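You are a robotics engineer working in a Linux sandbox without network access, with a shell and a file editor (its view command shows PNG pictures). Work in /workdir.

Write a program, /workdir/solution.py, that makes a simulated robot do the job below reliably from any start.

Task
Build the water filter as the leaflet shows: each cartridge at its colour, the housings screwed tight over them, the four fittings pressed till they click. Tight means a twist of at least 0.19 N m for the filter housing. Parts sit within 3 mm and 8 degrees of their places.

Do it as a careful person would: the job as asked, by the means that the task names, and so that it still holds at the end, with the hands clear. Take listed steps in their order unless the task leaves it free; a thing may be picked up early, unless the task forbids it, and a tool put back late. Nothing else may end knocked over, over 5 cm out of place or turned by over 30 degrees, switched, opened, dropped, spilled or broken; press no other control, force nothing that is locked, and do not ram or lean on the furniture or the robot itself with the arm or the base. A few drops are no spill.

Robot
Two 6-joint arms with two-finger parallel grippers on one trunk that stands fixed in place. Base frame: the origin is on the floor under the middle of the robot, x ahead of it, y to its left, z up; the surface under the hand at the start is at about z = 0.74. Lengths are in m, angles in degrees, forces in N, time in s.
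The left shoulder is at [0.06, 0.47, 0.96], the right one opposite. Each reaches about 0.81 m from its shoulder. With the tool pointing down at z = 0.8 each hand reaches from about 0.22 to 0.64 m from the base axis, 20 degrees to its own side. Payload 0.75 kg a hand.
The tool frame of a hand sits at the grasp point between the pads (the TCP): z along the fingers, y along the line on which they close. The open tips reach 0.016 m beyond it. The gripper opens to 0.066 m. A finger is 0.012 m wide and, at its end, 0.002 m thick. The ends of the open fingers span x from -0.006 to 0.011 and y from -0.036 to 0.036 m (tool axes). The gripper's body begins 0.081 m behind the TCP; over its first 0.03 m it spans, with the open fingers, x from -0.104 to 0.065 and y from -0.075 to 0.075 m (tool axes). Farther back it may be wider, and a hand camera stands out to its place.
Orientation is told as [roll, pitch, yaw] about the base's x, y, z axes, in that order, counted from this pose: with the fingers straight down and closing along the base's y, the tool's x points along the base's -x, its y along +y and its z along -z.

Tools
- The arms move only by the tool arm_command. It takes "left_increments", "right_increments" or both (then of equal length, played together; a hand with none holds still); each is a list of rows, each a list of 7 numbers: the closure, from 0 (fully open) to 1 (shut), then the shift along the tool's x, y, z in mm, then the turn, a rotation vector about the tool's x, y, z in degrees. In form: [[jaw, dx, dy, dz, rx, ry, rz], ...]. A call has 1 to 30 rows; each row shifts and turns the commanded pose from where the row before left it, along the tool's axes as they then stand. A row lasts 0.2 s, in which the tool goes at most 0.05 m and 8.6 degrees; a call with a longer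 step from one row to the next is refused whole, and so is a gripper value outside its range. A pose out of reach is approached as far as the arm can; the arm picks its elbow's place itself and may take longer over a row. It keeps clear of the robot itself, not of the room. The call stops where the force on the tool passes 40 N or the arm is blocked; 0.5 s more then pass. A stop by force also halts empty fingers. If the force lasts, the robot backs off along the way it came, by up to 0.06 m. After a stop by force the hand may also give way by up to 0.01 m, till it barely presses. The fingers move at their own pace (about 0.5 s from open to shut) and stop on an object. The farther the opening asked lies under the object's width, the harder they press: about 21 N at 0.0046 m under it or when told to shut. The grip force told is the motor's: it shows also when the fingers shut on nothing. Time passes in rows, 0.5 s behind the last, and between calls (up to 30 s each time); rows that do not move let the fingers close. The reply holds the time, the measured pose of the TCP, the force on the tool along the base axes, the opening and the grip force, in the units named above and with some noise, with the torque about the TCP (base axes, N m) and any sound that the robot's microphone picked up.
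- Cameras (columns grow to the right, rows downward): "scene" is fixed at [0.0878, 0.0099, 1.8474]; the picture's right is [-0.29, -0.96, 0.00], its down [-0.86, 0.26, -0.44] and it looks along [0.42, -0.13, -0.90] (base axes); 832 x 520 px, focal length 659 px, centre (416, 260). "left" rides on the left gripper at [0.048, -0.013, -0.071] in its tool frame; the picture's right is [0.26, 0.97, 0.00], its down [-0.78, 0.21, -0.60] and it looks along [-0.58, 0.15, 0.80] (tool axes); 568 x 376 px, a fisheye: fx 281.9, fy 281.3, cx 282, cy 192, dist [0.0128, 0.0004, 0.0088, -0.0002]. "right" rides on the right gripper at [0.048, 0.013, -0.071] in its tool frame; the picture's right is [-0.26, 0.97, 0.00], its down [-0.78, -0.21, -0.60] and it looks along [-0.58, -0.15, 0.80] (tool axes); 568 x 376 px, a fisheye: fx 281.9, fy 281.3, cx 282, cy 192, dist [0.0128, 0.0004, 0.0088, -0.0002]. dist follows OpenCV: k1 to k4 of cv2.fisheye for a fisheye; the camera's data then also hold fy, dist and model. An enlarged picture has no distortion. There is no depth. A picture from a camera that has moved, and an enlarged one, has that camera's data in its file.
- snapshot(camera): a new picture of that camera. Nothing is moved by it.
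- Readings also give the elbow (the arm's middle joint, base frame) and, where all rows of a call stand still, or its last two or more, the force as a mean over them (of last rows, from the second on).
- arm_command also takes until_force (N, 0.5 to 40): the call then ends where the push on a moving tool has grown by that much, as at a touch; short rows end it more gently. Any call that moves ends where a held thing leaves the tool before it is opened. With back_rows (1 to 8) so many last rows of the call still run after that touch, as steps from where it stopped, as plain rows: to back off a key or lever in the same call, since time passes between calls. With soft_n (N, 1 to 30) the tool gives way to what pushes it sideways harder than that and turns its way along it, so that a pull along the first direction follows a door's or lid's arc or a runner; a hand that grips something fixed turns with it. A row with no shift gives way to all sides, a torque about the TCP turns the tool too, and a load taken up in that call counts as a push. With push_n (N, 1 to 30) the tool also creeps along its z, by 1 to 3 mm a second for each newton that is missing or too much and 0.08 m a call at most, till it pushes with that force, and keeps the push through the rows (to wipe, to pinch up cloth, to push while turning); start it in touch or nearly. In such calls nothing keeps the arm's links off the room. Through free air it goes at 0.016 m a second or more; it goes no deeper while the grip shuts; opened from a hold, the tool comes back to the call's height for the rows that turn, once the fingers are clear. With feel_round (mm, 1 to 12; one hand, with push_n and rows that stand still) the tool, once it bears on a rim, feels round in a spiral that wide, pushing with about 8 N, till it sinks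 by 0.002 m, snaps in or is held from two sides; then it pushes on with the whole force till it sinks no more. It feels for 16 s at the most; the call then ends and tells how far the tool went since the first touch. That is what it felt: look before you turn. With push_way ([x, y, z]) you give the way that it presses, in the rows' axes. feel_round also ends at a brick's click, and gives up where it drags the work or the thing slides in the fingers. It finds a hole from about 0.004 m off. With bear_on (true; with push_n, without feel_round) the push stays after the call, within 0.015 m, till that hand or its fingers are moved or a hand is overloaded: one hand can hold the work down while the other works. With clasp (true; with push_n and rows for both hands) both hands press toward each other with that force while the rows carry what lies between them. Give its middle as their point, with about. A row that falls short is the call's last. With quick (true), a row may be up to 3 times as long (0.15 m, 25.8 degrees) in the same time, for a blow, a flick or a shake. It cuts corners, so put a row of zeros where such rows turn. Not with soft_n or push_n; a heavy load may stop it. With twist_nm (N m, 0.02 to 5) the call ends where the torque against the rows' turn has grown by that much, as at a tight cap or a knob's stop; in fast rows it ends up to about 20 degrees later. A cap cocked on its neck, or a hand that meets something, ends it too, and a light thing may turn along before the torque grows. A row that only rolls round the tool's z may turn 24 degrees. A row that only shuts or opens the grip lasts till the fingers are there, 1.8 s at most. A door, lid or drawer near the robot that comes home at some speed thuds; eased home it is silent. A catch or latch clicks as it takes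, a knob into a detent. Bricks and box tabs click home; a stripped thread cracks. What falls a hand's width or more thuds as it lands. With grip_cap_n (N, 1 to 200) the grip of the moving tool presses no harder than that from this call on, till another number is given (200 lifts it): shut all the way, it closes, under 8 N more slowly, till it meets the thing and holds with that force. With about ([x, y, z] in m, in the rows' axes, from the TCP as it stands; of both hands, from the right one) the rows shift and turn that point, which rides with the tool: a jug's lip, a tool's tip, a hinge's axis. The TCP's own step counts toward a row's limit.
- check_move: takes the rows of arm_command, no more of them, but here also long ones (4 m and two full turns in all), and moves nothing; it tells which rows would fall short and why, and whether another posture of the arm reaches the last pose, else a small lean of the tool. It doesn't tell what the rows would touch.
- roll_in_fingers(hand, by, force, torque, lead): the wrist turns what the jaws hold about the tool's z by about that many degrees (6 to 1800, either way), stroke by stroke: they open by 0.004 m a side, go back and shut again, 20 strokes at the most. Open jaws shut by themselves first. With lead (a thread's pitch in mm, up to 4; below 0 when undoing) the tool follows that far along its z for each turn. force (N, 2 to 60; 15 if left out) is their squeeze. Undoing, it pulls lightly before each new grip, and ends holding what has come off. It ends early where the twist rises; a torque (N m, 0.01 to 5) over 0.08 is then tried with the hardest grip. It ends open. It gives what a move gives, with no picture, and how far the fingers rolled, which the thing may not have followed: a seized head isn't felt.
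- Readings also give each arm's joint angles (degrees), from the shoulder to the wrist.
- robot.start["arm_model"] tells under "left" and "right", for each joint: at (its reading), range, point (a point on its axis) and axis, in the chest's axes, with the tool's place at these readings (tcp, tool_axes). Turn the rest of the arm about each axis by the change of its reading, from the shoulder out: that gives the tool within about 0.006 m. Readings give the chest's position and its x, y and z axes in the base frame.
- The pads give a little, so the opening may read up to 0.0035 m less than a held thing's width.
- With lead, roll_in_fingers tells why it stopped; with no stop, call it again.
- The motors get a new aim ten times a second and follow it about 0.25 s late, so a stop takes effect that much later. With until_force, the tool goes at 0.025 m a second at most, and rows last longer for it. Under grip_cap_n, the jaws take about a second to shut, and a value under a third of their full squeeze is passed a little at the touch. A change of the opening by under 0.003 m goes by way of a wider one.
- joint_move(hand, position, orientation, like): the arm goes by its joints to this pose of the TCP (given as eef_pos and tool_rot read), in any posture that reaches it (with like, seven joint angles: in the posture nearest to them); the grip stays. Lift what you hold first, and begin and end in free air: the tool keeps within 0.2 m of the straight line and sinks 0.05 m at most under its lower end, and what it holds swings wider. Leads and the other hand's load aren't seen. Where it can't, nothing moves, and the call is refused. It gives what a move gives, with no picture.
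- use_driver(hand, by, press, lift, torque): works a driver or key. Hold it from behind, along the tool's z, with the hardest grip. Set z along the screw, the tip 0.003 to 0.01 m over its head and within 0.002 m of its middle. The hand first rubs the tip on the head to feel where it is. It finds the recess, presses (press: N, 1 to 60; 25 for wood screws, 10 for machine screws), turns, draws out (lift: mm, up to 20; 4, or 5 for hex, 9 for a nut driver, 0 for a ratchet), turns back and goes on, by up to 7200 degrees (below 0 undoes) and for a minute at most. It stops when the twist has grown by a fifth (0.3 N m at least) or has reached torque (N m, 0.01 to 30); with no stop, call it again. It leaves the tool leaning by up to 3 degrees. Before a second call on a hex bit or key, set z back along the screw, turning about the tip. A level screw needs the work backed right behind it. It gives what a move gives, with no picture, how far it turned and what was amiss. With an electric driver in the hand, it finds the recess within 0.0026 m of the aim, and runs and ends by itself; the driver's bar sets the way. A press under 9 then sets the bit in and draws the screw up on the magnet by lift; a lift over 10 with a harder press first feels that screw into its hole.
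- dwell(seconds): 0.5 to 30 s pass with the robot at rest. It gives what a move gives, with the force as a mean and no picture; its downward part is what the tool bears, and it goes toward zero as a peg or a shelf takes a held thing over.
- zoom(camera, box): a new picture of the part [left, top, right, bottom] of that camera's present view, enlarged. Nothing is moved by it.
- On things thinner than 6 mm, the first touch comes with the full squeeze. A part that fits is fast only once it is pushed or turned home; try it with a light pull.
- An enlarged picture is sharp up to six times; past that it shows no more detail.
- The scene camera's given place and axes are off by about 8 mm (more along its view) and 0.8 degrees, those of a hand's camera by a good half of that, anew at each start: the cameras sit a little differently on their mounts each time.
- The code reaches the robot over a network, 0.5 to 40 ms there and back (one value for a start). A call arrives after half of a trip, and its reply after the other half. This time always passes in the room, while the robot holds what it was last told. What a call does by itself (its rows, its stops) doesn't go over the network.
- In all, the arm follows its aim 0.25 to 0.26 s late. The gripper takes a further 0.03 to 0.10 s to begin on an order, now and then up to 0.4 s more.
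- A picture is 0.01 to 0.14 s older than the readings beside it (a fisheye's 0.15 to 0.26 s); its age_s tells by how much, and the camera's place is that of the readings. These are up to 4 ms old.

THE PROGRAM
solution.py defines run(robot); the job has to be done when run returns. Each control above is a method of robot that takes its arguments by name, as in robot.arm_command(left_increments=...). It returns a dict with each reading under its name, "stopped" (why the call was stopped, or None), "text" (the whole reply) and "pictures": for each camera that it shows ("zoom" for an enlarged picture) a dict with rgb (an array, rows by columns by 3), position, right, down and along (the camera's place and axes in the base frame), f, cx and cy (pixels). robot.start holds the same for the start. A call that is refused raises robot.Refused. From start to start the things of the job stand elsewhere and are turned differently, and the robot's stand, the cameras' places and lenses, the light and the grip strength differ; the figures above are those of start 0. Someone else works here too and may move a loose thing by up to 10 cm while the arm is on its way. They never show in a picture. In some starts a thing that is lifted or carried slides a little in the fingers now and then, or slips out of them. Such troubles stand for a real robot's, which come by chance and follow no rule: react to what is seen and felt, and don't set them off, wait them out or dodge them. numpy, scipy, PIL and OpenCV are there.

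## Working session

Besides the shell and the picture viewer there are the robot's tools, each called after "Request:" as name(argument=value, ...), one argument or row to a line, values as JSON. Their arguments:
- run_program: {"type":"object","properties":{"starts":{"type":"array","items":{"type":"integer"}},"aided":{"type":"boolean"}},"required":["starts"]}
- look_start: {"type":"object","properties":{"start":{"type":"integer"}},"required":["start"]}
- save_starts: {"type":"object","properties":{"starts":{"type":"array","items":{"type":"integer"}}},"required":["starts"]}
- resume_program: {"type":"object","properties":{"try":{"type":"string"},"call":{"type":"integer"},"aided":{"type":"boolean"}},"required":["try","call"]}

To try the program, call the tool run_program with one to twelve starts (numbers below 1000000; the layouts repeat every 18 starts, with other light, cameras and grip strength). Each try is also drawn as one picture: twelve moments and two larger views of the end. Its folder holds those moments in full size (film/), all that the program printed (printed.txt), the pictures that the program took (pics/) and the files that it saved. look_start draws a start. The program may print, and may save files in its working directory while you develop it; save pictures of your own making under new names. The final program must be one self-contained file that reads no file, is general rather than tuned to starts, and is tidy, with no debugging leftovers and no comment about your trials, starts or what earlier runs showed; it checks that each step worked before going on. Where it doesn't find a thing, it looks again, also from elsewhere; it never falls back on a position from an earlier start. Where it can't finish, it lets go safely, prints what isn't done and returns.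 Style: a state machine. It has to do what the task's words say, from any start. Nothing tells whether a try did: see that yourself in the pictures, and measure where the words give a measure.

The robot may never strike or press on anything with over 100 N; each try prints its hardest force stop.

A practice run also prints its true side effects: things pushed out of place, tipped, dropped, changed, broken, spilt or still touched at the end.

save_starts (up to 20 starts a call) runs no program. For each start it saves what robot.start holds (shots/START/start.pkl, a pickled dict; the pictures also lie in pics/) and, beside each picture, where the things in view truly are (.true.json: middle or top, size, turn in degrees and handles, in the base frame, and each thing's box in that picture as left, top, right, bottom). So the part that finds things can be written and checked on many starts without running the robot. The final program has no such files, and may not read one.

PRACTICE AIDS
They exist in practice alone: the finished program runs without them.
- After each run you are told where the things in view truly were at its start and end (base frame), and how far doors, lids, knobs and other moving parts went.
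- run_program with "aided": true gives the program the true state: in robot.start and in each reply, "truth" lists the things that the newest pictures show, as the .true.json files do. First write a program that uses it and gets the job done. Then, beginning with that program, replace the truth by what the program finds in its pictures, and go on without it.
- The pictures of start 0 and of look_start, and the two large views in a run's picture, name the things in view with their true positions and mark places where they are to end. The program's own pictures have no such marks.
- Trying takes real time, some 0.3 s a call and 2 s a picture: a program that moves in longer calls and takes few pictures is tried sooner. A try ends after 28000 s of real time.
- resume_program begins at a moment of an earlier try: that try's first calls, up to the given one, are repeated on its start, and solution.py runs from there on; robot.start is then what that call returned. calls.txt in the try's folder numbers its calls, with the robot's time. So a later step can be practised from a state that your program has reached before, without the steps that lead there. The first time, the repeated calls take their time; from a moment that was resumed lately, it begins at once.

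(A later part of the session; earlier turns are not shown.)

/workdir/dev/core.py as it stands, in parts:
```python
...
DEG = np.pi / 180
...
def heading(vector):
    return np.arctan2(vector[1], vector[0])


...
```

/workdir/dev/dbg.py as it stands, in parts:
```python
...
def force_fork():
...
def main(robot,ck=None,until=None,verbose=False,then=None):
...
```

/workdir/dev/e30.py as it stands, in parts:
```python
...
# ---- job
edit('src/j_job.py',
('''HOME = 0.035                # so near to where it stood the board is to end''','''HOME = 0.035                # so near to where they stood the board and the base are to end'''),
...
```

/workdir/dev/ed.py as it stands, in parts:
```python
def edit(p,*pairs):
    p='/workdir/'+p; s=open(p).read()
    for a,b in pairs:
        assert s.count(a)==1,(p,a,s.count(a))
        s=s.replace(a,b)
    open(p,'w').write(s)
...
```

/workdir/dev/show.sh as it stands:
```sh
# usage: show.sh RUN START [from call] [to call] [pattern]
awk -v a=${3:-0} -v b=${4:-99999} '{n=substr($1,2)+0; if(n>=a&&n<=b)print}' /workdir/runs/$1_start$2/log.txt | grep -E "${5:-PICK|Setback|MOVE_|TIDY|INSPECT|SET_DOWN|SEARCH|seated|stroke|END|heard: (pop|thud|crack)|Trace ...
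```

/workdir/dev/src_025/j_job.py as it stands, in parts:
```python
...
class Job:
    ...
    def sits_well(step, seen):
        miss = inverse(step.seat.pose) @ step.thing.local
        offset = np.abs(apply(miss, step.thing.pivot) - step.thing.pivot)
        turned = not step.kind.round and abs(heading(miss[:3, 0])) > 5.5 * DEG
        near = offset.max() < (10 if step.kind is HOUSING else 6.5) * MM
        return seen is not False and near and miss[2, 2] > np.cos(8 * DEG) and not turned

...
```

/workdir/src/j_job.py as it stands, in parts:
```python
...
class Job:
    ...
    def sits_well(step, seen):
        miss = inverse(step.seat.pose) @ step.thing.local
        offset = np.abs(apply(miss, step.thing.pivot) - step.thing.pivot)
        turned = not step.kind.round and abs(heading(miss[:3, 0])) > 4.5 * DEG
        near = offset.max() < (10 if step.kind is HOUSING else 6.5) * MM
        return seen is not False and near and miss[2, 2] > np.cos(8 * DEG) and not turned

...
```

```bash
cd /workdir/dev; python3 - <<'E'
from ed import edit
edit('src/j_job.py',("abs(heading(miss[:3, 0])) > 4.5 * DEG","abs(heading(miss[:3, 0])) > 5.5 * DEG"))
E
cd ..; python3 build.py; rm -rf dev/src_026; cp -r src dev/src_026; cat > solution.py <<'E'
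import sys; sys.path.insert(0,'/workdir/dev'); import dbg
dbg.force_fork()
def run(robot): dbg.main(robot)
E
cat src/h_slide.py
```

```text
# --------------------------------------------------------------- moving the board and the base

@dataclass
class Hold:
    """One hand's grip on the board or the base."""
    arm: Arm
    grasp: np.ndarray       # the tool's pose in the frame of what it holds
    width: float


@dataclass
class Slide:
    """The hands take the board by its blocks, or the base by a post or a housing, and slide it with all that is on it."""
    thing: Thing
    motion: np.ndarray
    holds: list
    blockers: list          # parts that must be out of the way first
    cost: float

    @property
    def move(self):
        """How far the board goes."""
        return self.motion[:3, 3] * (self.thing.kind is BOARD)


class Mover:
    """Plans slides that bring the work within reach.  The base is too heavy to carry, but it rides on the board."""

    LONG_BLOCK = [((x, -105.3, 8), 37.5, azimuth) for x in (-274, -255, -235, -216, -197) for azimuth in (0, 180)]
    SQUARE_BLOCK = [((205.2, -105.5, 8), 51, azimuth) for azimuth in (0, 90, 180, 270)]
    NEAREST = 0.255         # the blocks stay this far ahead, for the hands to clear the trunk

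    def __init__(self, world, planner):
        self.world, self.planner = world, planner
        self.hardships = {}

    def hardship(self, motion):
        """How hard the rest of the job is with the base moved so, allowing for the drift that screwing may give it."""
        planner, seated = self.planner, [part.kind for part in self.world.seated()]
        screwing = seated.count(HOUSING) < len(BOSSES)
        base = shift((0.012 if screwing else 0.004, 0, 0)) @ motion @ self.world.base.pose
        key = (len(seated), *base[:2, [0, 3]].round(2).ravel())
        if key not in self.hardships:
            built = planner.assembled(base, HOUSING) + [(TRUNK, np.eye(4))]
            strokes = [planner.best_stroke(base, place, built[:k + 1] + built[k + 2:]) for k, place in enumerate(BOSSES) if screwing]
            costs = [30 if stroke is None else min((stroke.lean > 0) * (130 * DEG / (stroke.first - stroke.last)) ** 2, 30) for stroke in strokes]
            for pose in (base, base @ frame(rot_z(-6 * DEG))) if any(costs) else (base, base):
                costs += [planner.costs_at(kind, [pose @ seat.pose], planner.assembled(pose, kind) + built[-1:], 0.04).min(initial=15)
                          for kind, seat in FITTING_SEATS.items() if kind not in seated]
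            self.hardships[key] = sum(costs)
        return self.hardships[key]

    def best_hold(self, arm, thing, grips, motion, parts, fees):
        """The hold that costs least, with that cost and the parts that are in its way."""
        world, planner, best = self.world, self.planner, (np.inf, None, [])
        for place, width, azimuth in grips:
            axes = np.array([leaned(azimuth * DEG, lean * DEG) for lean in (0, -15, 15, -30, 30, -45, 45)])
            grasps = np.array([frame(turn, np.array(place) * MM - turn @ PINCH) for turn in axes])
            tools = thing.pose @ grasps
            costs = np.minimum(*(planner.tool_costs(arm, tools, width * MM, planner.obstacles(*parts), HOVER, lenient) + 3 * lenient
                                 for lenient in (False, True)))
            costs += planner.tool_costs(arm, motion @ tools, width * MM, planner.obstacles(world.board, world.base, *world.parts), HOVER, True)
            centres, radii, room = gripper_balls(opening_for(width * MM))
            ways = [raised(tools, 0.02), tools] + [motion @ tools] * (thing is world.base)
            points = np.concatenate([place_points(poses, centres) for poses in ways], 1)
            met = np.array([np.min(part.distance(points) - np.tile(radii + room, len(ways)), 1) < 3 * MM for part in parts])
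            met = met.reshape(-1, len(axes))
            costs += fees @ met
            k = costs.argmin()
            if costs[k] < best[0]:
                best = costs[k], Hold(arm, grasps[k], width * MM), [part for part, hit in zip(parts, met[:, k]) if hit]
        return best

    def arrange(self, thing, motion, hands, is_swept, fixed):
        """A slide of the thing by these arms and grips, or None.  The fixed parts can't be put aside."""
        parts = [part for part in self.world.parts if part.known and part.parent is None]
        fees = np.array([1000.0 if part in fixed else 1.0 for part in parts])
        costs, holds, met = zip(*(self.best_hold(arm, thing, grips, motion, parts, fees) for arm, grips in hands))
        slide = Slide(thing, motion, list(holds), sum(met, []), 2 + sum(costs))
        for part, fee in zip(parts, fees):
            if part not in slide.blockers and (is_swept(part) or (part not in fixed and self.planner.is_crowded(part, slide.move))):
                slide.blockers.append(part)
                slide.cost += fee
        return slide if slide.cost < 1000 else None

    def shift_board(self, move, fixed):
        """A slide of the board by so much, or None."""
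        board = self.world.board

        def is_swept(part):
            local = apply(inverse(board.pose), part.points)
            ahead = local[:, 1] * np.sign(move @ board.pose[:3, 1])
            return np.any((np.abs(local[:, 0]) < 0.33) & (ahead > 0.168) & (ahead < 0.18 + norm(move)) & (local[:, 2] < 0))
        return self.arrange(board, shift(move), zip(self.world.arms, (self.SQUARE_BLOCK, self.LONG_BLOCK)), is_swept, fixed)

    def turn_base(self, post, motion, fixed):
        """A slide of the base, drawn by the post or the housing on this boss, or None.  No foot can climb the board's edge."""
        world, base = self.world, self.world.base

        def is_swept(thing):
            return BASE.shape.distance(apply(inverse(motion @ base.pose), thing.points)).min() < 6 * MM
        feet = apply(base.pose, np.array([(x, y, 0) for x in (-118, 118) for y in (-50, 50)]) * MM)
        before, after = (np.abs(apply(inverse(world.board.pose), points)[:, 1]) - 0.17 for points in (feet, apply(motion, feet)))
        if np.any((before > 0) & (after < np.minimum(before - 0.005, 0.005))) or is_swept(world.board):
            return None
        if world.leaflet.known and world.leaflet.distance(apply(motion, base.points)).min() < 0.01:
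            return None
        if any(part.kind is HOUSING and norm(part.local[:2, 3] / MM - post) < 10 for part in world.seated()):
            grips = [((*post, 85), HOUSING_WIDTH, half + azimuth) for half in (0, 180) for azimuth in (0, 15, -15, 30, -30)]
        else:
            grips = [((*post, 16), 12.6, azimuth) for azimuth in range(0, 360, 30)]
        slides = [self.arrange(base, motion, [(arm, grips)], is_swept, fixed) for arm in world.arms]
        return min(filter(None, slides), key=lambda slide: slide.cost, default=None)

    def most_useful(self, options):
        """Of these motions of the base, each with a fee and a way to plan its slide, the slide that pays best; or None."""
        least, best = self.hardship(np.eye(4)), None
        for motion, fee, plan in options:
            if least > fee + 2.5 and self.hardship(motion) + fee + 2 < least:
                slide = plan()
                if slide is not None and slide.cost + fee + self.hardship(motion) < least:
                    least, best = slide.cost + fee + self.hardship(motion), slide
        return best

    def nearer(self, fixed):
        """A slide of the board toward the robot, if one pays."""
        board = self.world.board.pose
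        most = min(apply(board, np.array(HOLDERS) * MM)[:, 0].min() - self.NEAREST, 0.11)
        lengths = [length for length in (0.03, 0.06, 0.085) if length < most - 0.01] + [most] * int(most > 0.02)
        moves = [-unit(board[:3, 1] * (1, 1, 0)) * length for length in lengths]
        return self.most_useful([(shift(move), 5 * norm(move), partial(self.shift_board, move, fixed)) for move in moves])

    def handier(self, home, fixed):
        """A turn of the base about one of its ends, if one pays; it stays near its home on the board."""
        base, options = self.world.base.pose, []
        for post in BOSSES[::2]:
            for angle in np.array([10, -10, 18, -18]) * DEG:
                motion = moved(np.eye(4), np.eye(6)[5] * angle, apply(base, (-post[0] * MM, 0, 0)))
                if np.all(np.array(gap_between(self.world.board.pose @ home, motion @ base)) < (0.04 if self.world.seated() else 0.033, 21 * DEG)):
                    options.append((motion, 3 + abs(angle), partial(self.turn_base, post, motion, fixed)))
        return self.most_useful(options)

    @staticmethod
    def spaces(slide):
        """The room that a slide needs for the hands, and for a base that is turned, as shapes."""
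        thing, shapes = slide.thing, []
        turned = [np.eye(4)] + [slide.motion] * (thing.kind is BASE)
        for hold in slide.holds:
            centres, radii, _ = gripper_balls(opening_for(hold.width))
            balls = apply(thing.pose @ hold.grasp, centres)[:, None] + radii[:, None, None] * np.vstack([np.eye(3), -np.eye(3)])
            shapes.append(Shape().hull(np.vstack([apply(motion, balls.reshape(-1, 3)) for motion in turned]) / MM))
        return shapes + [Shape().hull(apply(motion, thing.points) / MM) for motion in turned[1:]]
```

Request:
run_program(
  starts=[117,135,111,114,103,90,95,97,98,100,101,109],
  aided=false,
)

```text
start 117: the program ran to its end; ended at 1091 s after 704 calls; force stops 0; side effects: none; picture: runs/026_start117/film.png
truly, at the start (base frame, m): filter base middle [0.591, -0.086, 0.776], turned 176.0 degrees; sediment cartridge middle [0.377, 0.034, 0.795], turned -51.0 degrees; carbon cartridge middle [0.523, 0.12, 0.795], turned -174.0 degrees; fine cartridge middle [0.579, 0.041, 0.795], turned -179.0 degrees; filter housing middle [0.487, -0.261, 0.804], turned -42.0 degrees; filter housing middle [0.515, -0.397, 0.804], turned -90.0 degrees; filter housing middle [0.616, -0.273, 0.804], turned 122.0 degrees; vent stopper middle [0.474, 0.166, 0.763], turned 111.0 degrees; tap knob middle [0.585, -0.393, 0.758], turned 36.0 degrees; inlet elbow middle [0.39, -0.079, 0.757], turned 124.0 degrees; spout middle [0.366, -0.388, 0.759], turned 44.0 degrees; water filter parts board middle [0.465, -0.117, 0.752], turned -90.0 degrees; folded teal t-shirt middle [0.423, -0.558, 0.771], turned -89.0 degrees; folded teal t-shirt middle [0.417, -0.552, 0.75], turned -91.0 degrees; red long-sleeved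 top middle [0.55, 0.298, 0.768], its own corners (two of the hem, then the upper outer ends) [[0.563, 0.214, 0.744], [0.519, 0.223, 0.741], [0.477, 0.302, 0.755], [0.548, 0.358, 0.755]], the middle of its top edge [0.469, 0.319, 0.753], 15% lying open
truly, at the end (base frame, m): filter base middle [0.49, -0.105, 0.776], turned -175.0 degrees; sediment cartridge middle [0.578, -0.121, 0.834], turned -123.0 degrees; carbon cartridge middle [0.493, -0.129, 0.836], turned 176.0 degrees; fine cartridge middle [0.407, -0.136, 0.838], turned 141.0 degrees; filter housing middle [0.407, -0.136, 0.838], turned -22.0 degrees; filter housing middle [0.493, -0.129, 0.836], turned -51.0 degrees; filter housing middle [0.579, -0.121, 0.835], turned 22.0 degrees; vent stopper middle [0.529, -0.063, 0.782], turned -5.0 degrees; tap knob middle [0.444, -0.073, 0.791], turned -170.0 degrees; inlet elbow middle [0.598, -0.057, 0.785], turned -176.0 degrees; spout middle [0.382, -0.054, 0.825], turned -176.0 degrees
[704] Not done: putting the board and the base back.
[704] END t1090 real 2159 cpu 159 xxxxxxxxxx setbacks 0

start 135: the program ran to its end; ended at 1185 s after 716 calls; force stops 0; side effects: none; picture: runs/026_start135/film.png
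truly, at the start (base frame, m): filter base middle [0.591, -0.086, 0.776], turned 176.0 degrees; sediment cartridge middle [0.377, 0.034, 0.795], turned -51.0 degrees; carbon cartridge middle [0.523, 0.12, 0.795], turned -174.0 degrees; fine cartridge middle [0.579, 0.041, 0.795], turned -179.0 degrees; filter housing middle [0.487, -0.261, 0.804], turned -42.0 degrees; filter housing middle [0.515, -0.397, 0.804], turned -90.0 degrees; filter housing middle [0.616, -0.273, 0.804], turned 122.0 degrees; vent stopper middle [0.474, 0.166, 0.763], turned 111.0 degrees; tap knob middle [0.585, -0.393, 0.758], turned 36.0 degrees; inlet elbow middle [0.39, -0.079, 0.757], turned 124.0 degrees; spout middle [0.366, -0.388, 0.759], turned 44.0 degrees; water filter parts board middle [0.465, -0.117, 0.752], turned -90.0 degrees; folded teal t-shirt middle [0.423, -0.558, 0.771], turned -89.0 degrees; folded teal t-shirt middle [0.417, -0.552, 0.75], turned -91.0 degrees; red long-sleeved top middle [0.55, 0.298, 0.768], its own corners (two of the hem, then the upper outer ends) [[0.563, 0.214, 0.744], [0.519, 0.223, 0.741], [0.477, 0.302, 0.755], [0.548, 0.358, 0.755]], the middle of its top edge [0.469, 0.319, 0.753], 15% lying open; yellow t-shirt middle [0.644, -0.545, 0.769], its own corners (two of the hem, then the upper outer ends) [[0.692, -0.565, 0.742], [0.626, -0.559, 0.741], [0.558, -0.565, 0.741], [0.709, -0.507, 0.741]], the middle of its top edge [0.589, -0.53, 0.762], 20% lying open
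truly, at the end (base frame, m): filter base middle [0.605, -0.055, 0.776], turned 142.0 degrees; sediment cartridge middle [0.661, -0.126, 0.834], turned -163.0 degrees; carbon cartridge middle [0.593, -0.074, 0.836], turned 163.0 degrees; fine cartridge middle [0.525, -0.021, 0.839], turned 97.0 degrees; filter housing middle [0.593, -0.074, 0.837], turned -94.0 degrees; filter housing middle [0.525, -0.021, 0.84], turned -83.0 degrees; filter housing middle [0.661, -0.126, 0.834], turned 54.0 degrees; vent stopper middle [0.662, -0.051, 0.78], turned -17.0 degrees; tap knob middle [0.593, 0.0, 0.791], turned 133.0 degrees; inlet elbow middle [0.382, -0.076, 0.757], turned 124.0 degrees; spout middle [0.355, -0.384, 0.759], turned 44.0 degrees
[716] Not done: inlet elbow, spout.
[716] END t1185 real 2266 cpu 123 xxxxxxxx.. setbacks 14

start 111: the program ran to its end; ended at 1473 s after 829 calls; force stops 0; side effects: none; picture: runs/026_start111/film.png
truly, at the start (base frame, m): filter base middle [0.593, -0.02, 0.777], turned -24.0 degrees; sediment cartridge middle [0.424, 0.171, 0.795], turned -77.0 degrees; carbon cartridge middle [0.549, 0.201, 0.795], turned -70.0 degrees; fine cartridge middle [0.626, 0.185, 0.795], turned -81.0 degrees; filter housing middle [0.47, -0.27, 0.804], turned -90.0 degrees; filter housing middle [0.53, -0.35, 0.804], turned -90.0 degrees; filter housing middle [0.638, -0.186, 0.804], turned -117.0 degrees; vent stopper middle [0.29, -0.075, 0.754], turned -67.0 degrees; tap knob middle [0.342, -0.07, 0.758], turned -157.0 degrees; inlet elbow middle [0.301, -0.144, 0.753], turned 173.0 degrees; spout middle [0.547, -0.279, 0.759], turned 21.0 degrees; water filter parts board middle [0.48, -0.07, 0.752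], turned -90.0 degrees; folded teal t-shirt middle [0.423, -0.508, 0.771], turned -89.0 degrees; folded teal t-shirt middle [0.416, -0.503, 0.75], turned -91.0 degrees; red long-sleeved top middle [0.55, 0.348, 0.768], its own corners (two of the hem, then the upper outer ends) [[0.563, 0.264, 0.744], [0.519, 0.273, 0.741], [0.477, 0.352, 0.755], [0.548, 0.408, 0.755]], the middle of its top edge [0.469, 0.369, 0.753], 15% lying open; yellow t-shirt middle [0.643, -0.495, 0.769], its own corners (two of the hem, then the upper outer ends) [[0.692, -0.515, 0.742], [0.626, -0.51, 0.741], [0.558, -0.515, 0.741], [0.709, -0.457, 0.741]], the middle of its top edge [0.589, -0.48, 0.762], 20% lying open
truly, at the end (base frame, m): filter base middle [0.585, -0.028, 0.777], turned -32.0 degrees; sediment cartridge middle [0.526, 0.038, 0.838], turned -64.0 degrees; carbon cartridge middle [0.6, -0.007, 0.836], turned -59.0 degrees; fine cartridge middle [0.672, -0.053, 0.834], turned 165.0 degrees; filter housing middle [0.599, -0.008, 0.837], turned 42.0 degrees; filter housing middle [0.526, 0.038, 0.838], turned 89.0 degrees; filter housing middle [0.672, -0.053, 0.835], turned -134.0 degrees; vent stopper middle [0.529, -0.038, 0.784], turned -10.0 degrees; tap knob middle [0.603, -0.081, 0.791], turned 80.0 degrees; inlet elbow middle [0.47, -0.001, 0.791], turned -31.0 degrees; spout middle [0.643, -0.134, 0.822], turned -32.0 degrees
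[829] The filter is built.
[829] END t1473 real 2665 cpu 213 xxxxxxxxxx setbacks 1

start 114: the program ran to its end; ended at 1788 s after 892 calls; force stops 0; side effects: wf inlet is still touched; picture: runs/026_start114/film.png
truly, at the start (base frame, m): filter base middle [0.536, -0.116, 0.777], turned -171.0 degrees; sediment cartridge middle [0.371, 0.071, 0.795], turned -21.0 degrees; carbon cartridge middle [0.458, 0.094, 0.795], turned 51.0 degrees; fine cartridge middle [0.594, 0.064, 0.795], turned -146.0 degrees; filter housing middle [0.436, -0.328, 0.804], turned 138.0 degrees; filter housing middle [0.48, -0.45, 0.804], turned -90.0 degrees; filter housing middle [0.679, -0.366, 0.768], turned -85.0 degrees; vent stopper middle [0.51, 0.13, 0.763], turned 45.0 degrees; tap knob middle [0.345, -0.143, 0.758], turned -2.0 degrees; inlet elbow middle [0.262, -0.041, 0.754], turned -170.0 degrees; spout middle [0.34, -0.259, 0.759], turned -100.0 degrees; water filter parts board middle [0.43, -0.17, 0.752], turned -90.0 degrees; folded teal t-shirt middle [0.373, -0.608, 0.771], turned -89.0 degrees; folded teal t-shirt middle [0.366, -0.603, 0.75], turned -91.0 degrees; yellow t-shirt middle [0.593, -0.595, 0.769], its own corners (two of the hem, then the upper outer ends) [[0.642, -0.615, 0.742], [0.576, -0.61, 0.741], [0.508, -0.615, 0.741], [0.659, -0.557, 0.741]], the middle of its top edge [0.539, -0.58, 0.762], 20% lying open; red long-sleeved top middle [0.5, 0.248, 0.768], its own corners (two of the hem, then the upper outer ends) [[0.513, 0.164, 0.744], [0.469, 0.173, 0.741], [0.427, 0.252, 0.755], [0.498, 0.308, 0.755]], the middle of its top edge [0.419, 0.269, 0.753], 15% lying open
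truly, at the end (base frame, m): filter base middle [0.535, -0.122, 0.777], turned -172.0 degrees; sediment cartridge middle [0.624, -0.133, 0.834], turned -42.0 degrees; carbon cartridge middle [0.539, -0.145, 0.836], turned 27.0 degrees; fine cartridge middle [0.455, -0.158, 0.838], turned 160.0 degrees; filter housing middle [0.625, -0.134, 0.835], turned 120.0 degrees; filter housing middle [0.54, -0.145, 0.837], turned -52.0 degrees; filter housing middle [0.454, -0.157, 0.838], turned 166.0 degrees; vent stopper middle [0.573, -0.078, 0.782], turned -51.0 degrees; tap knob middle [0.488, -0.092, 0.792], turned 142.0 degrees; inlet elbow middle [0.128, 0.04, 0.147], turned -108.0 degrees; spout middle [0.337, -0.261, 0.759], turned -100.0 degrees; folded teal t-shirt middle [0.373, -0.608, 0.771], turned -89.0 degrees; folded teal t-shirt middle [0.366, -0.603, 0.75], turned -91.0 degrees
[892] Not done: inlet elbow, spout.
[892] END t1788 real 3133 cpu 330 xxxxxxxx.. setbacks 5

start 103: the program ran to its end; ended at 1404 s after 877 calls; force stops 0; side effects: none; picture: runs/026_start103/film.png
truly, at the start (base frame, m): filter base middle [0.531, -0.057, 0.778], turned 173.0 degrees; sediment cartridge middle [0.435, 0.126, 0.795], turned -105.0 degrees; carbon cartridge middle [0.53, 0.155, 0.795], turned -90.0 degrees; fine cartridge middle [0.622, 0.112, 0.795], turned -21.0 degrees; filter housing middle [0.473, -0.292, 0.804], turned 100.0 degrees; filter housing middle [0.495, -0.4, 0.804], turned 20.0 degrees; filter housing middle [0.588, -0.291, 0.804], turned 65.0 degrees; vent stopper middle [0.396, 0.182, 0.763], turned 121.0 degrees; tap knob middle [0.431, -0.202, 0.758], turned -158.0 degrees; inlet elbow middle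 [0.52, 0.086, 0.757], turned 91.0 degrees; spout middle [0.358, -0.07, 0.759], turned -111.0 degrees; water filter parts board middle [0.48, -0.12, 0.752], turned -90.0 degrees; folded teal t-shirt middle [0.423, -0.558, 0.771], turned -89.0 degrees; folded teal t-shirt middle [0.416, -0.553, 0.75], turned -91.0 degrees; red long-sleeved top middle [0.55, 0.298, 0.768], its own corners (two of the hem, then the upper outer ends) [[0.563, 0.214, 0.744], [0.519, 0.223, 0.741], [0.477, 0.302, 0.755], [0.548, 0.358, 0.755]], the middle of its top edge [0.469, 0.319, 0.753], 15% lying open; yellow t-shirt middle [0.643, -0.545, 0.769], its own corners (two of the hem, then the upper outer ends) [[0.692, -0.565, 0.742], [0.626, -0.56, 0.741], [0.558, -0.565, 0.741], [0.709, -0.507, 0.741]], the middle of its top edge [0.589, -0.53, 0.762], 20% lying open
truly, at the end (base frame, m): filter base middle [0.53, -0.073, 0.778], turned 167.0 degrees; sediment cartridge middle [0.608, -0.115, 0.838], turned -132.0 degrees; carbon cartridge middle [0.525, -0.096, 0.838], turned 16.0 degrees; fine cartridge middle [0.441, -0.077, 0.838], turned -55.0 degrees; filter housing middle [0.524, -0.096, 0.839], turned 119.0 degrees; filter housing middle [0.441, -0.077, 0.839], turned 52.0 degrees; filter housing middle [0.608, -0.116, 0.839], turned 82.0 degrees; vent stopper middle [0.58, -0.046, 0.785], turned -147.0 degrees; tap knob middle [0.496, -0.028, 0.793], turned -50.0 degrees; inlet elbow middle [0.647, -0.061, 0.79], turned 167.0 degrees; spout middle [0.442, 0.009, 0.825], turned 168.0 degrees
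[877] The filter is built.
[877] END t1404 real 2543 cpu 191 xxxxxxxxxx setbacks 3

start 90: the program ran to its end; ended at 932 s after 622 calls; force stops 0; side effects: none; picture: runs/026_start90/film.png
truly, at the start (base frame, m): filter base middle [0.417, -0.107, 0.778], turned 19.0 degrees; sediment cartridge middle [0.359, 0.043, 0.795], turned -155.0 degrees; carbon cartridge middle [0.497, 0.166, 0.795], turned 13.0 degrees; fine cartridge middle [0.569, 0.124, 0.795], turned 23.0 degrees; filter housing middle [0.45, -0.27, 0.804], turned 97.0 degrees; filter housing middle [0.53, -0.4, 0.804], turned -90.0 degrees; filter housing middle [0.739, -0.334, 0.795], turned 111.0 degrees; vent stopper middle [0.296, 0.081, 0.754], turned -150.0 degrees; tap knob middle [0.528, -0.297, 0.758], turned -172.0 degrees; inlet elbow middle [0.651, 0.13, 0.757], turned -102.0 degrees; spout middle [0.365, -0.356, 0.759], turned 12.0 degrees; water filter parts board middle [0.48, -0.12, 0.752], turned -90.0 degrees; red long-sleeved top middle [0.55, 0.298, 0.768], its own corners (two of the hem, then the upper outer ends) [[0.563, 0.214, 0.744], [0.519, 0.223, 0.741], [0.477, 0.302, 0.755], [0.548, 0.358, 0.755]], the middle of its top edge [0.469, 0.319, 0.753], 15% lying open; folded teal t-shirt middle [0.423, -0.558, 0.771], turned -89.0 degrees; folded teal t-shirt middle [0.417, -0.552, 0.75], turned -91.0 degrees
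truly, at the end (base frame, m): filter base middle [0.42, -0.107, 0.778], turned 17.0 degrees; sediment cartridge middle [0.331, -0.109, 0.838], turned -155.0 degrees; carbon cartridge middle [0.413, -0.084, 0.838], turned -16.0 degrees; fine cartridge middle [0.495, -0.059, 0.838], turned -7.0 degrees; filter housing middle [0.413, -0.084, 0.839], turned 98.0 degrees; filter housing middle [0.495, -0.058, 0.839], turned -58.0 degrees; filter housing middle [0.331, -0.109, 0.839], turned -172.0 degrees; vent stopper middle [0.39, -0.155, 0.785], turned -118.0 degrees; tap knob middle [0.471, -0.128, 0.793], turned -95.0 degrees; inlet elbow middle [0.324, -0.176, 0.79], turned 18.0 degrees; spout middle [0.536, -0.134, 0.825], turned 16.0 degrees
[622] The filter is built.
[622] END t932 real 1788 cpu 116 xxxxxxxxxx setbacks 0

start 95: the program ran to its end; ended at 973 s after 608 calls; force stops 0; side effects: none; picture: runs/026_start95/film.png
truly, at the start (base frame, m): filter base middle [0.488, -0.068, 0.778], turned 169.0 degrees; sediment cartridge middle [0.558, 0.14, 0.795], turned 21.0 degrees; carbon cartridge middle [0.58, 0.205, 0.795], turned -90.0 degrees; fine cartridge middle [0.652, 0.072, 0.795], turned 13.0 degrees; filter housing middle [0.492, -0.322, 0.804], turned 114.0 degrees; filter housing middle [0.58, -0.35, 0.804], turned -90.0 degrees; filter housing middle [0.688, -0.24, 0.804], turned -165.0 degrees; vent stopper middle [0.364, 0.089, 0.763], turned -45.0 degrees; tap knob middle [0.737, -0.312, 0.749], turned -15.0 degrees; inlet elbow middle [0.463, 0.244, 0.757], turned -82.0 degrees; spout middle [0.578, -0.292, 0.759], turned 7.0 degrees; folded teal t-shirt middle [0.473, -0.508, 0.771], turned -89.0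 degrees; folded teal t-shirt middle [0.466, -0.503, 0.75], turned -91.0 degrees; red long-sleeved top middle [0.6, 0.348, 0.768], its own corners (two of the hem, then the upper outer ends) [[0.613, 0.264, 0.744], [0.569, 0.273, 0.741], [0.527, 0.352, 0.755], [0.598, 0.408, 0.755]], the middle of its top edge [0.519, 0.369, 0.753], 15% lying open; yellow t-shirt middle [0.693, -0.495, 0.769], its own corners (two of the hem, then the upper outer ends) [[0.742, -0.515, 0.742], [0.676, -0.51, 0.741], [0.608, -0.516, 0.741], [0.759, -0.457, 0.741]], the middle of its top edge [0.639, -0.48, 0.762], 20% lying open
truly, at the end (base frame, m): filter base middle [0.485, -0.068, 0.778], turned 169.0 degrees; sediment cartridge middle [0.565, -0.108, 0.838], turned 41.0 degrees; carbon cartridge middle [0.481, -0.091, 0.838], turned -72.0 degrees; fine cartridge middle [0.396, -0.074, 0.838], turned -28.0 degrees; filter housing middle [0.481, -0.091, 0.839], turned 137.0 degrees; filter housing middle [0.565, -0.108, 0.839], turned -86.0 degrees; filter housing middle [0.396, -0.075, 0.839], turned -129.0 degrees; vent stopper middle [0.535, -0.039, 0.785], turned 109.0 degrees; tap knob middle [0.45, -0.024, 0.793], turned -41.0 degrees; inlet elbow middle [0.603, -0.052, 0.79], turned 170.0 degrees; spout middle [0.395, 0.011, 0.825], turned 169.0 degrees
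[608] The filter is built.
[608] END t973 real 1799 cpu 166 xxxxxxxxxx setbacks 0

start 97: the program ran to its end; ended at 1314 s after 752 calls; force stops 0; side effects: none; picture: runs/026_start97/film.png
truly, at the start (base frame, m): filter base middle [0.595, -0.083, 0.777], turned -20.0 degrees; sediment cartridge middle [0.437, 0.173, 0.795], turned -161.0 degrees; carbon cartridge middle [0.517, 0.189, 0.795], turned -136.0 degrees; fine cartridge middle [0.59, 0.071, 0.795], turned 105.0 degrees; filter housing middle [0.476, -0.23, 0.804], turned 3.0 degrees; filter housing middle [0.53, -0.35, 0.804], turned -90.0 degrees; filter housing middle [0.572, -0.265, 0.804], turned 96.0 degrees; vent stopper middle [0.394, -0.185, 0.763], turned -88.0 degrees; tap knob middle [0.722, -0.236, 0.749], turned -101.0 degrees; inlet elbow middle [0.416, 0.078, 0.757], turned -26.0 degrees; spout middle [0.306, -0.306, 0.756], turned -11.0 degrees; water filter parts board middle [0.48, -0.07, 0.752], turned -90.0 degrees; folded teal t-shirt middle [0.423, -0.508, 0.771], turned -89.0 degrees; folded teal t-shirt middle [0.416, -0.503, 0.75], turned -91.0 degrees; red long-sleeved top middle [0.55, 0.348, 0.768], its own corners (two of the hem, then the upper outer ends) [[0.563, 0.264, 0.744], [0.519, 0.273, 0.741], [0.477, 0.352, 0.755], [0.548, 0.408, 0.755]], the middle of its top edge [0.469, 0.369, 0.753], 15% lying open
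truly, at the end (base frame, m): filter base middle [0.612, -0.056, 0.777], turned -47.0 degrees; sediment cartridge middle [0.574, 0.023, 0.838], turned -162.0 degrees; carbon cartridge middle [0.633, -0.039, 0.836], turned 99.0 degrees; fine cartridge middle [0.692, -0.102, 0.833], turned 72.0 degrees; filter housing middle [0.573, 0.023, 0.839], turned 166.0 degrees; filter housing middle [0.632, -0.04, 0.836], turned -121.0 degrees; filter housing middle [0.691, -0.102, 0.834], turned -57.0 degrees; vent stopper middle [0.555, -0.051, 0.785], turned -128.0 degrees; tap knob middle [0.616, -0.112, 0.791], turned -117.0 degrees; inlet elbow middle [0.508, -0.001, 0.792], turned -47.0 degrees; spout middle [0.642, -0.173, 0.822], turned -46.0 degrees
[752] The filter is built.
[752] END t1314 real 2334 cpu 142 xxxxxxxxxx setbacks 0

start 98: the program ran to its end; ended at 1066 s after 680 calls; force stops 0; side effects: none; picture: runs/026_start98/film.png
truly, at the start (base frame, m): filter base middle [0.525, -0.12, 0.778], turned -90.0 degrees; sediment cartridge middle [0.463, 0.051, 0.795], turned -144.0 degrees; carbon cartridge middle [0.534, 0.144, 0.795], turned 33.0 degrees; fine cartridge middle [0.628, 0.027, 0.795], turned 169.0 degrees; filter housing middle [0.436, -0.345, 0.804], turned 165.0 degrees; filter housing middle [0.53, -0.4, 0.804], turned -90.0 degrees; filter housing middle [0.564, -0.305, 0.804], turned 110.0 degrees; vent stopper middle [0.434, 0.15, 0.763], turned 129.0 degrees; tap knob middle [0.315, -0.083, 0.758], turned -76.0 degrees; inlet elbow middle [0.431, -0.033, 0.757], turned -44.0 degrees; spout middle [0.328, -0.191, 0.753], turned -13.0 degrees; water filter parts board middle [0.48, -0.12, 0.752],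 turned -90.0 degrees; folded teal t-shirt middle [0.423, -0.558, 0.771], turned -89.0 degrees; folded teal t-shirt middle [0.416, -0.553, 0.75], turned -91.0 degrees; yellow t-shirt middle [0.643, -0.545, 0.769], its own corners (two of the hem, then the upper outer ends) [[0.692, -0.565, 0.742], [0.626, -0.56, 0.741], [0.558, -0.565, 0.741], [0.709, -0.507, 0.741]], the middle of its top edge [0.589, -0.53, 0.762], 20% lying open
truly, at the end (base frame, m): filter base middle [0.524, -0.119, 0.778], turned -91.0 degrees; sediment cartridge middle [0.549, -0.033, 0.838], turned -148.0 degrees; carbon cartridge middle [0.548, -0.119, 0.838], turned 32.0 degrees; fine cartridge middle [0.547, -0.205, 0.838], turned -57.0 degrees; filter housing middle [0.549, -0.033, 0.839], turned -60.0 degrees; filter housing middle [0.547, -0.205, 0.839], turned -60.0 degrees; filter housing middle [0.548, -0.119, 0.839], turned 125.0 degrees; vent stopper middle [0.486, -0.076, 0.785], turned 16.0 degrees; tap knob middle [0.487, -0.162, 0.793], turned -121.0 degrees; inlet elbow middle [0.487, -0.007, 0.79], turned -91.0 degrees; spout middle [0.383, -0.41, 0.757], turned 90.0 degrees
[680] Not done: spout.
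[680] END t1066 real 1924 cpu 135 xxxxxxxxx. setbacks 14

start 100: the program ran to its end; ended at 752 s after 519 calls; force stops 0; side effects: none; picture: runs/026_start100/film.png
truly, at the start (base frame, m): filter base middle [0.475, -0.17, 0.778], turned -90.0 degrees; sediment cartridge middle [0.453, 0.022, 0.795], turned 92.0 degrees; carbon cartridge middle [0.543, 0.089, 0.795], turned -58.0 degrees; fine cartridge middle [0.645, -0.032, 0.786], turned 11.0 degrees; filter housing middle [0.412, -0.342, 0.804], turned 1.0 degrees; filter housing middle [0.48, -0.45, 0.804], turned -90.0 degrees; filter housing middle [0.647, -0.353, 0.795], turned -4.0 degrees; vent stopper middle [0.317, -0.048, 0.763], turned 176.0 degrees; tap knob middle [0.25, -0.122, 0.754], turned -17.0 degrees; inlet elbow middle [0.418, 0.075, 0.757], turned -88.0 degrees; spout middle [0.306, -0.302, 0.759], turned 150.0 degrees; folded teal t-shirt middle [0.373, -0.608, 0.771], turned -89.0 degrees; folded teal t-shirt middle [0.366, -0.603, 0.75], turned -91.0 degrees; red long-sleeved top middle [0.5, 0.248, 0.768], its own corners (two of the hem, then the upper outer ends) [[0.513, 0.164, 0.744], [0.469, 0.173, 0.741], [0.427, 0.252, 0.755], [0.498, 0.308, 0.755]], the middle of its top edge [0.419, 0.269, 0.753], 15% lying open; yellow t-shirt middle [0.593, -0.595, 0.769], its own corners (two of the hem, then the upper outer ends) [[0.642, -0.615, 0.742], [0.576, -0.61, 0.741], [0.508, -0.615, 0.741], [0.659, -0.557, 0.741]], the middle of its top edge [0.539, -0.58, 0.762], 20% lying open; water filter parts board middle [0.43, -0.17, 0.752], turned -90.0 degrees
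truly, at the end (base frame, m): filter base middle [0.475, -0.171, 0.778], turned -90.0 degrees; sediment cartridge middle [0.499, -0.085, 0.838], turned 78.0 degrees; carbon cartridge middle [0.499, -0.171, 0.838], turned -119.0 degrees; fine cartridge middle [0.499, -0.256, 0.838], turned 86.0 degrees; filter housing middle [0.499, -0.171, 0.839], turned 16.0 degrees; filter housing middle [0.499, -0.257, 0.839], turned -60.0 degrees; filter housing middle [0.499, -0.085, 0.839], turned 26.0 degrees; vent stopper middle [0.437, -0.128, 0.785], turned 118.0 degrees; tap knob middle [0.439, -0.214, 0.793], turned 136.0 degrees; inlet elbow middle [0.437, -0.059, 0.79], turned -90.0 degrees; spout middle [0.415, -0.275, 0.825], turned -90.0 degrees; folded teal t-shirt middle [0.373, -0.608, 0.771], turned -89.0 degrees; folded teal t-shirt middle [0.366, -0.603, 0.75], turned -91.0 degrees
[519] The filter is built.
[519] END t751 real 1492 cpu 97 xxxxxxxxxx setbacks 1

start 101: the program ran to its end; ended at 775 s after 559 calls; force stops 0; side effects: none; picture: runs/026_start101/film.png
truly, at the start (base frame, m): filter base middle [0.44, -0.178, 0.778], turned -3.0 degrees; sediment cartridge middle [0.458, 0.072, 0.795], turned 104.0 degrees; carbon cartridge middle [0.576, 0.115, 0.795], turned 23.0 degrees; fine cartridge middle [0.683, 0.11, 0.786], turned -96.0 degrees; filter housing middle [0.499, -0.32, 0.804], turned 106.0 degrees; filter housing middle [0.53, -0.4, 0.804], turned -90.0 degrees; filter housing middle [0.71, -0.32, 0.767], turned -91.0 degrees; vent stopper middle [0.402, -0.017, 0.763], turned 3.0 degrees; tap knob middle [0.293, -0.308, 0.749], turned 107.0 degrees; inlet elbow middle [0.333, -0.034, 0.757],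 turned -55.0 degrees; spout middle [0.627, -0.194, 0.753], turned -145.0 degrees; water filter parts board middle [0.48, -0.12, 0.752], turned -90.0 degrees; folded teal t-shirt middle [0.423, -0.558, 0.771], turned -89.0 degrees; folded teal t-shirt middle [0.417, -0.552, 0.75], turned -91.0 degrees; yellow t-shirt middle [0.644, -0.545, 0.769], its own corners (two of the hem, then the upper outer ends) [[0.692, -0.565, 0.742], [0.626, -0.559, 0.741], [0.558, -0.565, 0.741], [0.709, -0.507, 0.741]], the middle of its top edge [0.589, -0.53, 0.762], 20% lying open; red long-sleeved top middle [0.55, 0.298, 0.768], its own corners (two of the hem, then the upper outer ends) [[0.563, 0.214, 0.744], [0.519, 0.223, 0.741], [0.477, 0.302, 0.755], [0.548, 0.358, 0.755]], the middle of its top edge [0.469, 0.319, 0.753], 15% lying open
truly, at the end (base frame, m): filter base middle [0.439, -0.179, 0.778], turned -3.0 degrees; sediment cartridge middle [0.354, -0.151, 0.838], turned -34.0 degrees; carbon cartridge middle [0.44, -0.155, 0.838], turned -69.0 degrees; fine cartridge middle [0.526, -0.16, 0.838], turned -113.0 degrees; filter housing middle [0.526, -0.16, 0.839], turned 121.0 degrees; filter housing middle [0.44, -0.155, 0.839], turned -58.0 degrees; filter housing middle [0.355, -0.151, 0.839], turned -136.0 degrees; vent stopper middle [0.394, -0.215, 0.785], turned 45.0 degrees; tap knob middle [0.48, -0.217, 0.793], turned 43.0 degrees; inlet elbow middle [0.325, -0.211, 0.79], turned -3.0 degrees; spout middle [0.54, -0.245, 0.825], turned -3.0 degrees
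[559] The filter is built.
[559] END t774 real 1490 cpu 108 xxxxxxxxxx setbacks 0

start 109: the program ran to its end; ended at 992 s after 609 calls; force stops 0; side effects: none; picture: runs/026_start109/film.png
truly, at the start (base frame, m): filter base middle [0.417, -0.167, 0.778], turned -93.0 degrees; sediment cartridge middle [0.466, 0.047, 0.795], turned 127.0 degrees; carbon cartridge middle [0.536, 0.116, 0.795], turned 166.0 degrees; fine cartridge middle [0.682, 0.093, 0.795], turned 148.0 degrees; filter housing middle [0.5, -0.399, 0.804], turned -31.0 degrees; filter housing middle [0.58, -0.45, 0.804], turned -90.0 degrees; filter housing middle [0.775, -0.301, 0.767], turned -87.0 degrees; vent stopper middle [0.426, 0.123, 0.763], turned 48.0 degrees; tap knob middle [0.335, -0.368, 0.749], turned 53.0 degrees; inlet elbow middle [0.58, 0.043, 0.757], turned 29.0 degrees; spout middle [0.513, -0.173, 0.759], turned -90.0 degrees; water filter parts board middle [0.53, -0.17, 0.752], turned -90.0 degrees; folded teal t-shirt middle [0.473, -0.608, 0.771], turned -89.0 degrees; folded teal t-shirt middle [0.467, -0.602, 0.75], turned -91.0 degrees; red long-sleeved top middle [0.6, 0.248, 0.768], its own corners (two of the hem, then the upper outer ends) [[0.613, 0.164, 0.744], [0.569, 0.173, 0.741], [0.527, 0.252, 0.755], [0.598, 0.308, 0.755]], the middle of its top edge [0.519, 0.269, 0.753], 15% lying open
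truly, at the end (base frame, m): filter base middle [0.417, -0.167, 0.778], turned -93.0 degrees; sediment cartridge middle [0.445, -0.083, 0.838], turned 124.0 degrees; carbon cartridge middle [0.441, -0.168, 0.838], turned -108.0 degrees; fine cartridge middle [0.437, -0.254, 0.838], turned 117.0 degrees; filter housing middle [0.441, -0.168, 0.839], turned -2.0 degrees; filter housing middle [0.446, -0.083, 0.839], turned -48.0 degrees; filter housing middle [0.437, -0.254, 0.839], turned -24.0 degrees; vent stopper middle [0.381, -0.122, 0.785], turned -44.0 degrees; tap knob middle [0.379, -0.208, 0.793], turned -160.0 degrees; inlet elbow middle [0.385, -0.053, 0.79], turned -93.0 degrees; spout middle [0.513, -0.173, 0.759], turned -90.0 degrees
[609] Not done: spout.
[609] END t992 real 1786 cpu 214 xxxxxxxxx. setbacks 15
```

```bash
cd /workdir; for s in 109 98; do echo "== $s"; W=150 sh dev/show.sh 026 $s 440 99999 'PICK|Setback|MOVE_|TIDY|INSPECT|SET_DOWN|SEARCH|seated|END|heard: (pop|thud|crack)|Traceback|not there' | head -60; done
```

```text
== 109
[451 t733] seated tap knob True [ 43. -35.8 0.7] tilt 1.2 yaw -120.1
[452 t733] PICK inlet elbow left w34 29>30 table c9.5
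[476 t775] PICK inlet elbow left w34 6>6 table c6.3
[496 t805] PICK inlet elbow left w34 43>48 board c3.9
[522 t844] PICK inlet elbow left w34 23>24 filter base c0.4
[547 t882] seated inlet elbow True [-104.4 -37.9 -11.7] tilt 0.4 yaw 179.9
[553 t897] Setback: no way to take the spout.
[557 t900] Setback: no way to take the spout.
[561 t904] Setback: no way to take the spout.
[565 t908] Setback: no way to take the spout.
[569 t912] Setback: no way to take the spout.
[575 t941] Setback: no way to take the spout.
[579 t944] Setback: no way to take the spout.
[583 t948] Setback: no way to take the spout.
[587 t951] Setback: no way to take the spout.
[591 t955] Setback: no way to take the spout.
[595 t958] Setback: no way to take the spout.
[597 t958] PICK spout right w25 24>24 table c11.0
[599 t976] Setback: the spout needs another grasp.
[603 t982] Setback: no way to take the spout.
[607 t986] Setback: no way to take the spout.
[607 t986] INSPECT 
[608 t992] TIDY 
[609 t992] END t992 real 1786 cpu 214 xxxxxxxxx. setbacks 15
== 98
[454 t747] seated housing True [86.3 23. 9.8] tilt 0.1 yaw 119.8
[508 t816] PICK vent stopper left w16 34>34 filter base c0.5
[531 t853] seated vent stopper True [-42.1 -37.9 -10.9] tilt 0.5 yaw -22.5
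[532 t853] PICK tap knob right w26 11>12 filter base c0.1
[558 t894] seated tap knob True [ 43.1 -36.2 1.6] tilt 2.0 yaw 45.4
[559 t894] PICK inlet elbow right w34 26>26 table c5.7
[577 t919] PICK inlet elbow left w34 42>48 board c3.2
[603 t965] PICK inlet elbow left w18 34>34 filter base c0.3
[626 t996] seated inlet elbow True [-103.1 -39.1 -11.6] tilt 2.7 yaw 179.5
[627 t996] PICK spout right w25 47>51 board c3.5
[653 t1042] PICK spout right w25 43>43 filter base c0.7
[653 t1042] Setback: no free way for the arm.
[655 t1042] PICK spout right w25 43>43 filter base c0.7
[655 t1042] Setback: no free way for the arm.
[657 t1042] PICK spout right w25 43>43 filter base c0.7
[657 t1042] Setback: no free way for the arm.
[659 t1042] PICK spout right w25 43>43 filter base c0.7
[659 t1042] Setback: no free way for the arm.
[661 t1042] PICK spout right w25 43>43 filter base c0.7
[661 t1042] Setback: no free way for the arm.
[663 t1042] PICK spout right w25 43>43 filter base c0.7
[663 t1042] Setback: no free way for the arm.
[665 t1042] PICK spout right w25 43>43 filter base c0.7
[665 t1042] Setback: no free way for the arm.
[667 t1042] PICK spout right w25 43>43 filter base c0.7
[667 t1042] Setback: no free way for the arm.
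[669 t1042] PICK spout right w25 43>43 filter base c0.7
[669 t1042] Setback: no free way for the arm.
[671 t1042] PICK spout right w25 43>43 filter base c0.7
[671 t1042] Setback: no free way for the arm.
[673 t1042] PICK spout right w25 43>43 filter base c0.7
[673 t1042] Setback: no free way for the arm.
[675 t1042] PICK spout right w25 43>43 filter base c0.7
[675 t1042] Setback: no free way for the arm.
[677 t1042] PICK spout right w25 43>43 filter base c0.7
[677 t1042] Setback: no free way for the arm.
[677 t1042] INSPECT 
[679 t1066] TIDY 
[680 t1066] END t1066 real 1924 cpu 135 xxxxxxxxx. setbacks 14
```

```bash
cd /workdir; for s in 117 135 114 97 111; do echo "== $s"; W=150 sh dev/show.sh 026 $s 0 99999 'FORK|Setback|MOVE_|TIDY|INSPECT|SET_DOWN|END|heard: (pop|thud|crack)|Traceback|not there|useful' | head -40; done
```

```text
== 117
[31 t56] useful 95.2 ('board', -0.104, 0, ['sediment cartridge'], 5.0) 21.0
[47 t87] useful 95.3 ('board', -0.106, 0, [], 4.0) 21.0
[47 t87] MOVE_WORK ('board', -0.106, 0, [], 4.0)
[90 t166] useful 21.7 None None
[90 t166] useful 21.7 ('filter base', -0.0, 10, [], 2.1) 9.3
[90 t166] MOVE_WORK ('filter base', -0.0, 10, [], 2.1)
[107 t199] useful 8.2 None None
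[464 t710] FORK ('filter base', -0.0, 8, [], 2.4) [ 492.6 -108. ] -178.4797531233112 to [491.4 -96. ]
[464 t710] MOVE_WORK ('filter base', -0.0, 8, [], 2.4)
[502 t761] !! heard: pop 
[699 t1082] INSPECT 
[703 t1090] TIDY 
[704 t1090] END t1090 real 2159 cpu 159 xxxxxxxxxx setbacks 0
== 135
[33 t54] useful 94.9 ('board', -0.1, 0, ['sediment cartridge'], 5.6) 9.5
[52 t89] useful 94.9 ('board', -0.101, 0, [], 4.0) 9.5
[52 t89] MOVE_WORK ('board', -0.101, 0, [], 4.0)
[93 t164] useful 22.1 None None
[93 t164] useful 22.1 ('filter base', -0.0, 10, [], 2.2) 11.0
[93 t164] MOVE_WORK ('filter base', -0.0, 10, [], 2.2)
[110 t196] useful 11.1 None None
[541 t938] FORK ('filter base', 0.0, 8, [], 2.6) [503.7 -59.8] 136.47437864156603 to [511.3 -50.5]
[541 t938] MOVE_WORK ('filter base', 0.0, 8, [], 2.6)
[634 t1082] Setback: no way to take the inlet elbow.
[638 t1086] Setback: no way to take the inlet elbow.
[642 t1090] Setback: no way to take the inlet elbow.
[646 t1094] Setback: no way to take the inlet elbow.
[650 t1098] Setback: no way to take the inlet elbow.
[652 t1098] useful 31.0 None None
[652 t1098] useful 31.0 None None
[656 t1103] Setback: no way to take the inlet elbow.
[660 t1108] Setback: no way to take the inlet elbow.
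[664 t1112] Setback: no way to take the inlet elbow.
[668 t1116] Setback: no way to take the inlet elbow.
[672 t1120] Setback: no way to take the inlet elbow.
[676 t1124] Setback: no way to take the inlet elbow.
[680 t1128] Setback: no way to take the inlet elbow.
[684 t1132] Setback: no way to take the inlet elbow.
[688 t1137] Setback: no way to take the inlet elbow.
[688 t1137] INSPECT 
[689 t1142] TIDY 
[713 t1175] TIDY 
[716 t1185] END t1185 real 2266 cpu 123 xxxxxxxx.. setbacks 14
== 114
[93 t243] Setback: the inlet elbow is not to be found.
[94 t243] not there housing 0.05 173
[95 t243] not there housing 0.02 448
[104 t250] useful 80.8 ('board', -0.06, 0, [], 3.8) 21.6
[104 t250] MOVE_WORK ('board', -0.06, 0, [], 3.8)
[112 t279] !! heard: thud 
[137 t308] useful 33.3 ('board', -0.02, 0, ['sediment cartridge'], 5.3) 7.8
[156 t344] useful 33.3 ('board', -0.021, 0, [], 4.2) 7.8
[156 t344] MOVE_WORK ('board', -0.021, 0, [], 4.2)
[186 t389] useful 8.1 None None
[557 t970] FORK ('filter base', -0.0, 8, [], 2.4) [ 473.2 -125.4] -175.3392933661325 to [ 471.4 -113.5]
[557 t970] MOVE_WORK ('filter base', -0.0, 8, [], 2.4)
[689 t1246] Setback: the inlet elbow is not to be found.
[747 t1413] Setback: the inlet elbow is not to be found.
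[805 t1574] Setback: the inlet elbow is not to be found.
[864 t1738] Setback: the inlet elbow is not to be found.
[864 t1738] INSPECT 
[865 t1744] TIDY 
[889 t1778] TIDY 
[892 t1788] END t1788 real 3133 cpu 330 xxxxxxxx.. setbacks 5
== 97
[35 t54] useful 52.1 ('board', -0.11, 0, ['spout'], 4.9) 5.5
[53 t106] useful 52.1 ('board', -0.11, 0, [], 3.9) 4.9
[53 t106] MOVE_WORK ('board', -0.11, 0, [], 3.9)
[95 t187] useful 5.5 None None
[95 t187] useful 5.5 None None
[721 t1262] INSPECT 
[724 t1269] TIDY 
[749 t1303] TIDY 
[752 t1314] END t1314 real 2334 cpu 142 xxxxxxxxxx setbacks 0
== 111
[84 t222] useful 63.8 ('board', -0.11, 0, ['housing', 'sediment cartridge', 'vent stopper', 'inlet elbow'], 6.9) 17.4
[101 t252] useful 63.8 ('board', -0.11, 0, ['sediment cartridge', 'vent stopper', 'inlet elbow'], 5.9) 17.4
[105 t271] Setback: the sediment cartridge is not where it was.
[114 t277] useful 63.8 ('board', -0.11, 0, ['vent stopper', 'inlet elbow'], 5.6) 17.4
[144 t334] useful 63.8 ('board', -0.11, 0, ['inlet elbow'], 4.7) 17.4
[164 t384] useful 63.8 ('board', -0.11, 0, [], 3.7) 17.4
[164 t384] MOVE_WORK ('board', -0.11, 0, [], 3.7)
[193 t438] useful 17.4 None None
[193 t438] useful 17.4 ('filter base', 0.0, -10, [], 2.3) 6.9
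[193 t438] MOVE_WORK ('filter base', 0.0, -10, [], 2.3)
[214 t473] useful 7.8 None None
[640 t1178] FORK None [476.4 -26.1] -31.53866543547281 to [481.9 -15.4]
[798 t1419] INSPECT 
[801 t1426] TIDY 
[826 t1462] TIDY 
[829 t1473] END t1473 real 2665 cpu 213 xxxxxxxxxx setbacks 1
```

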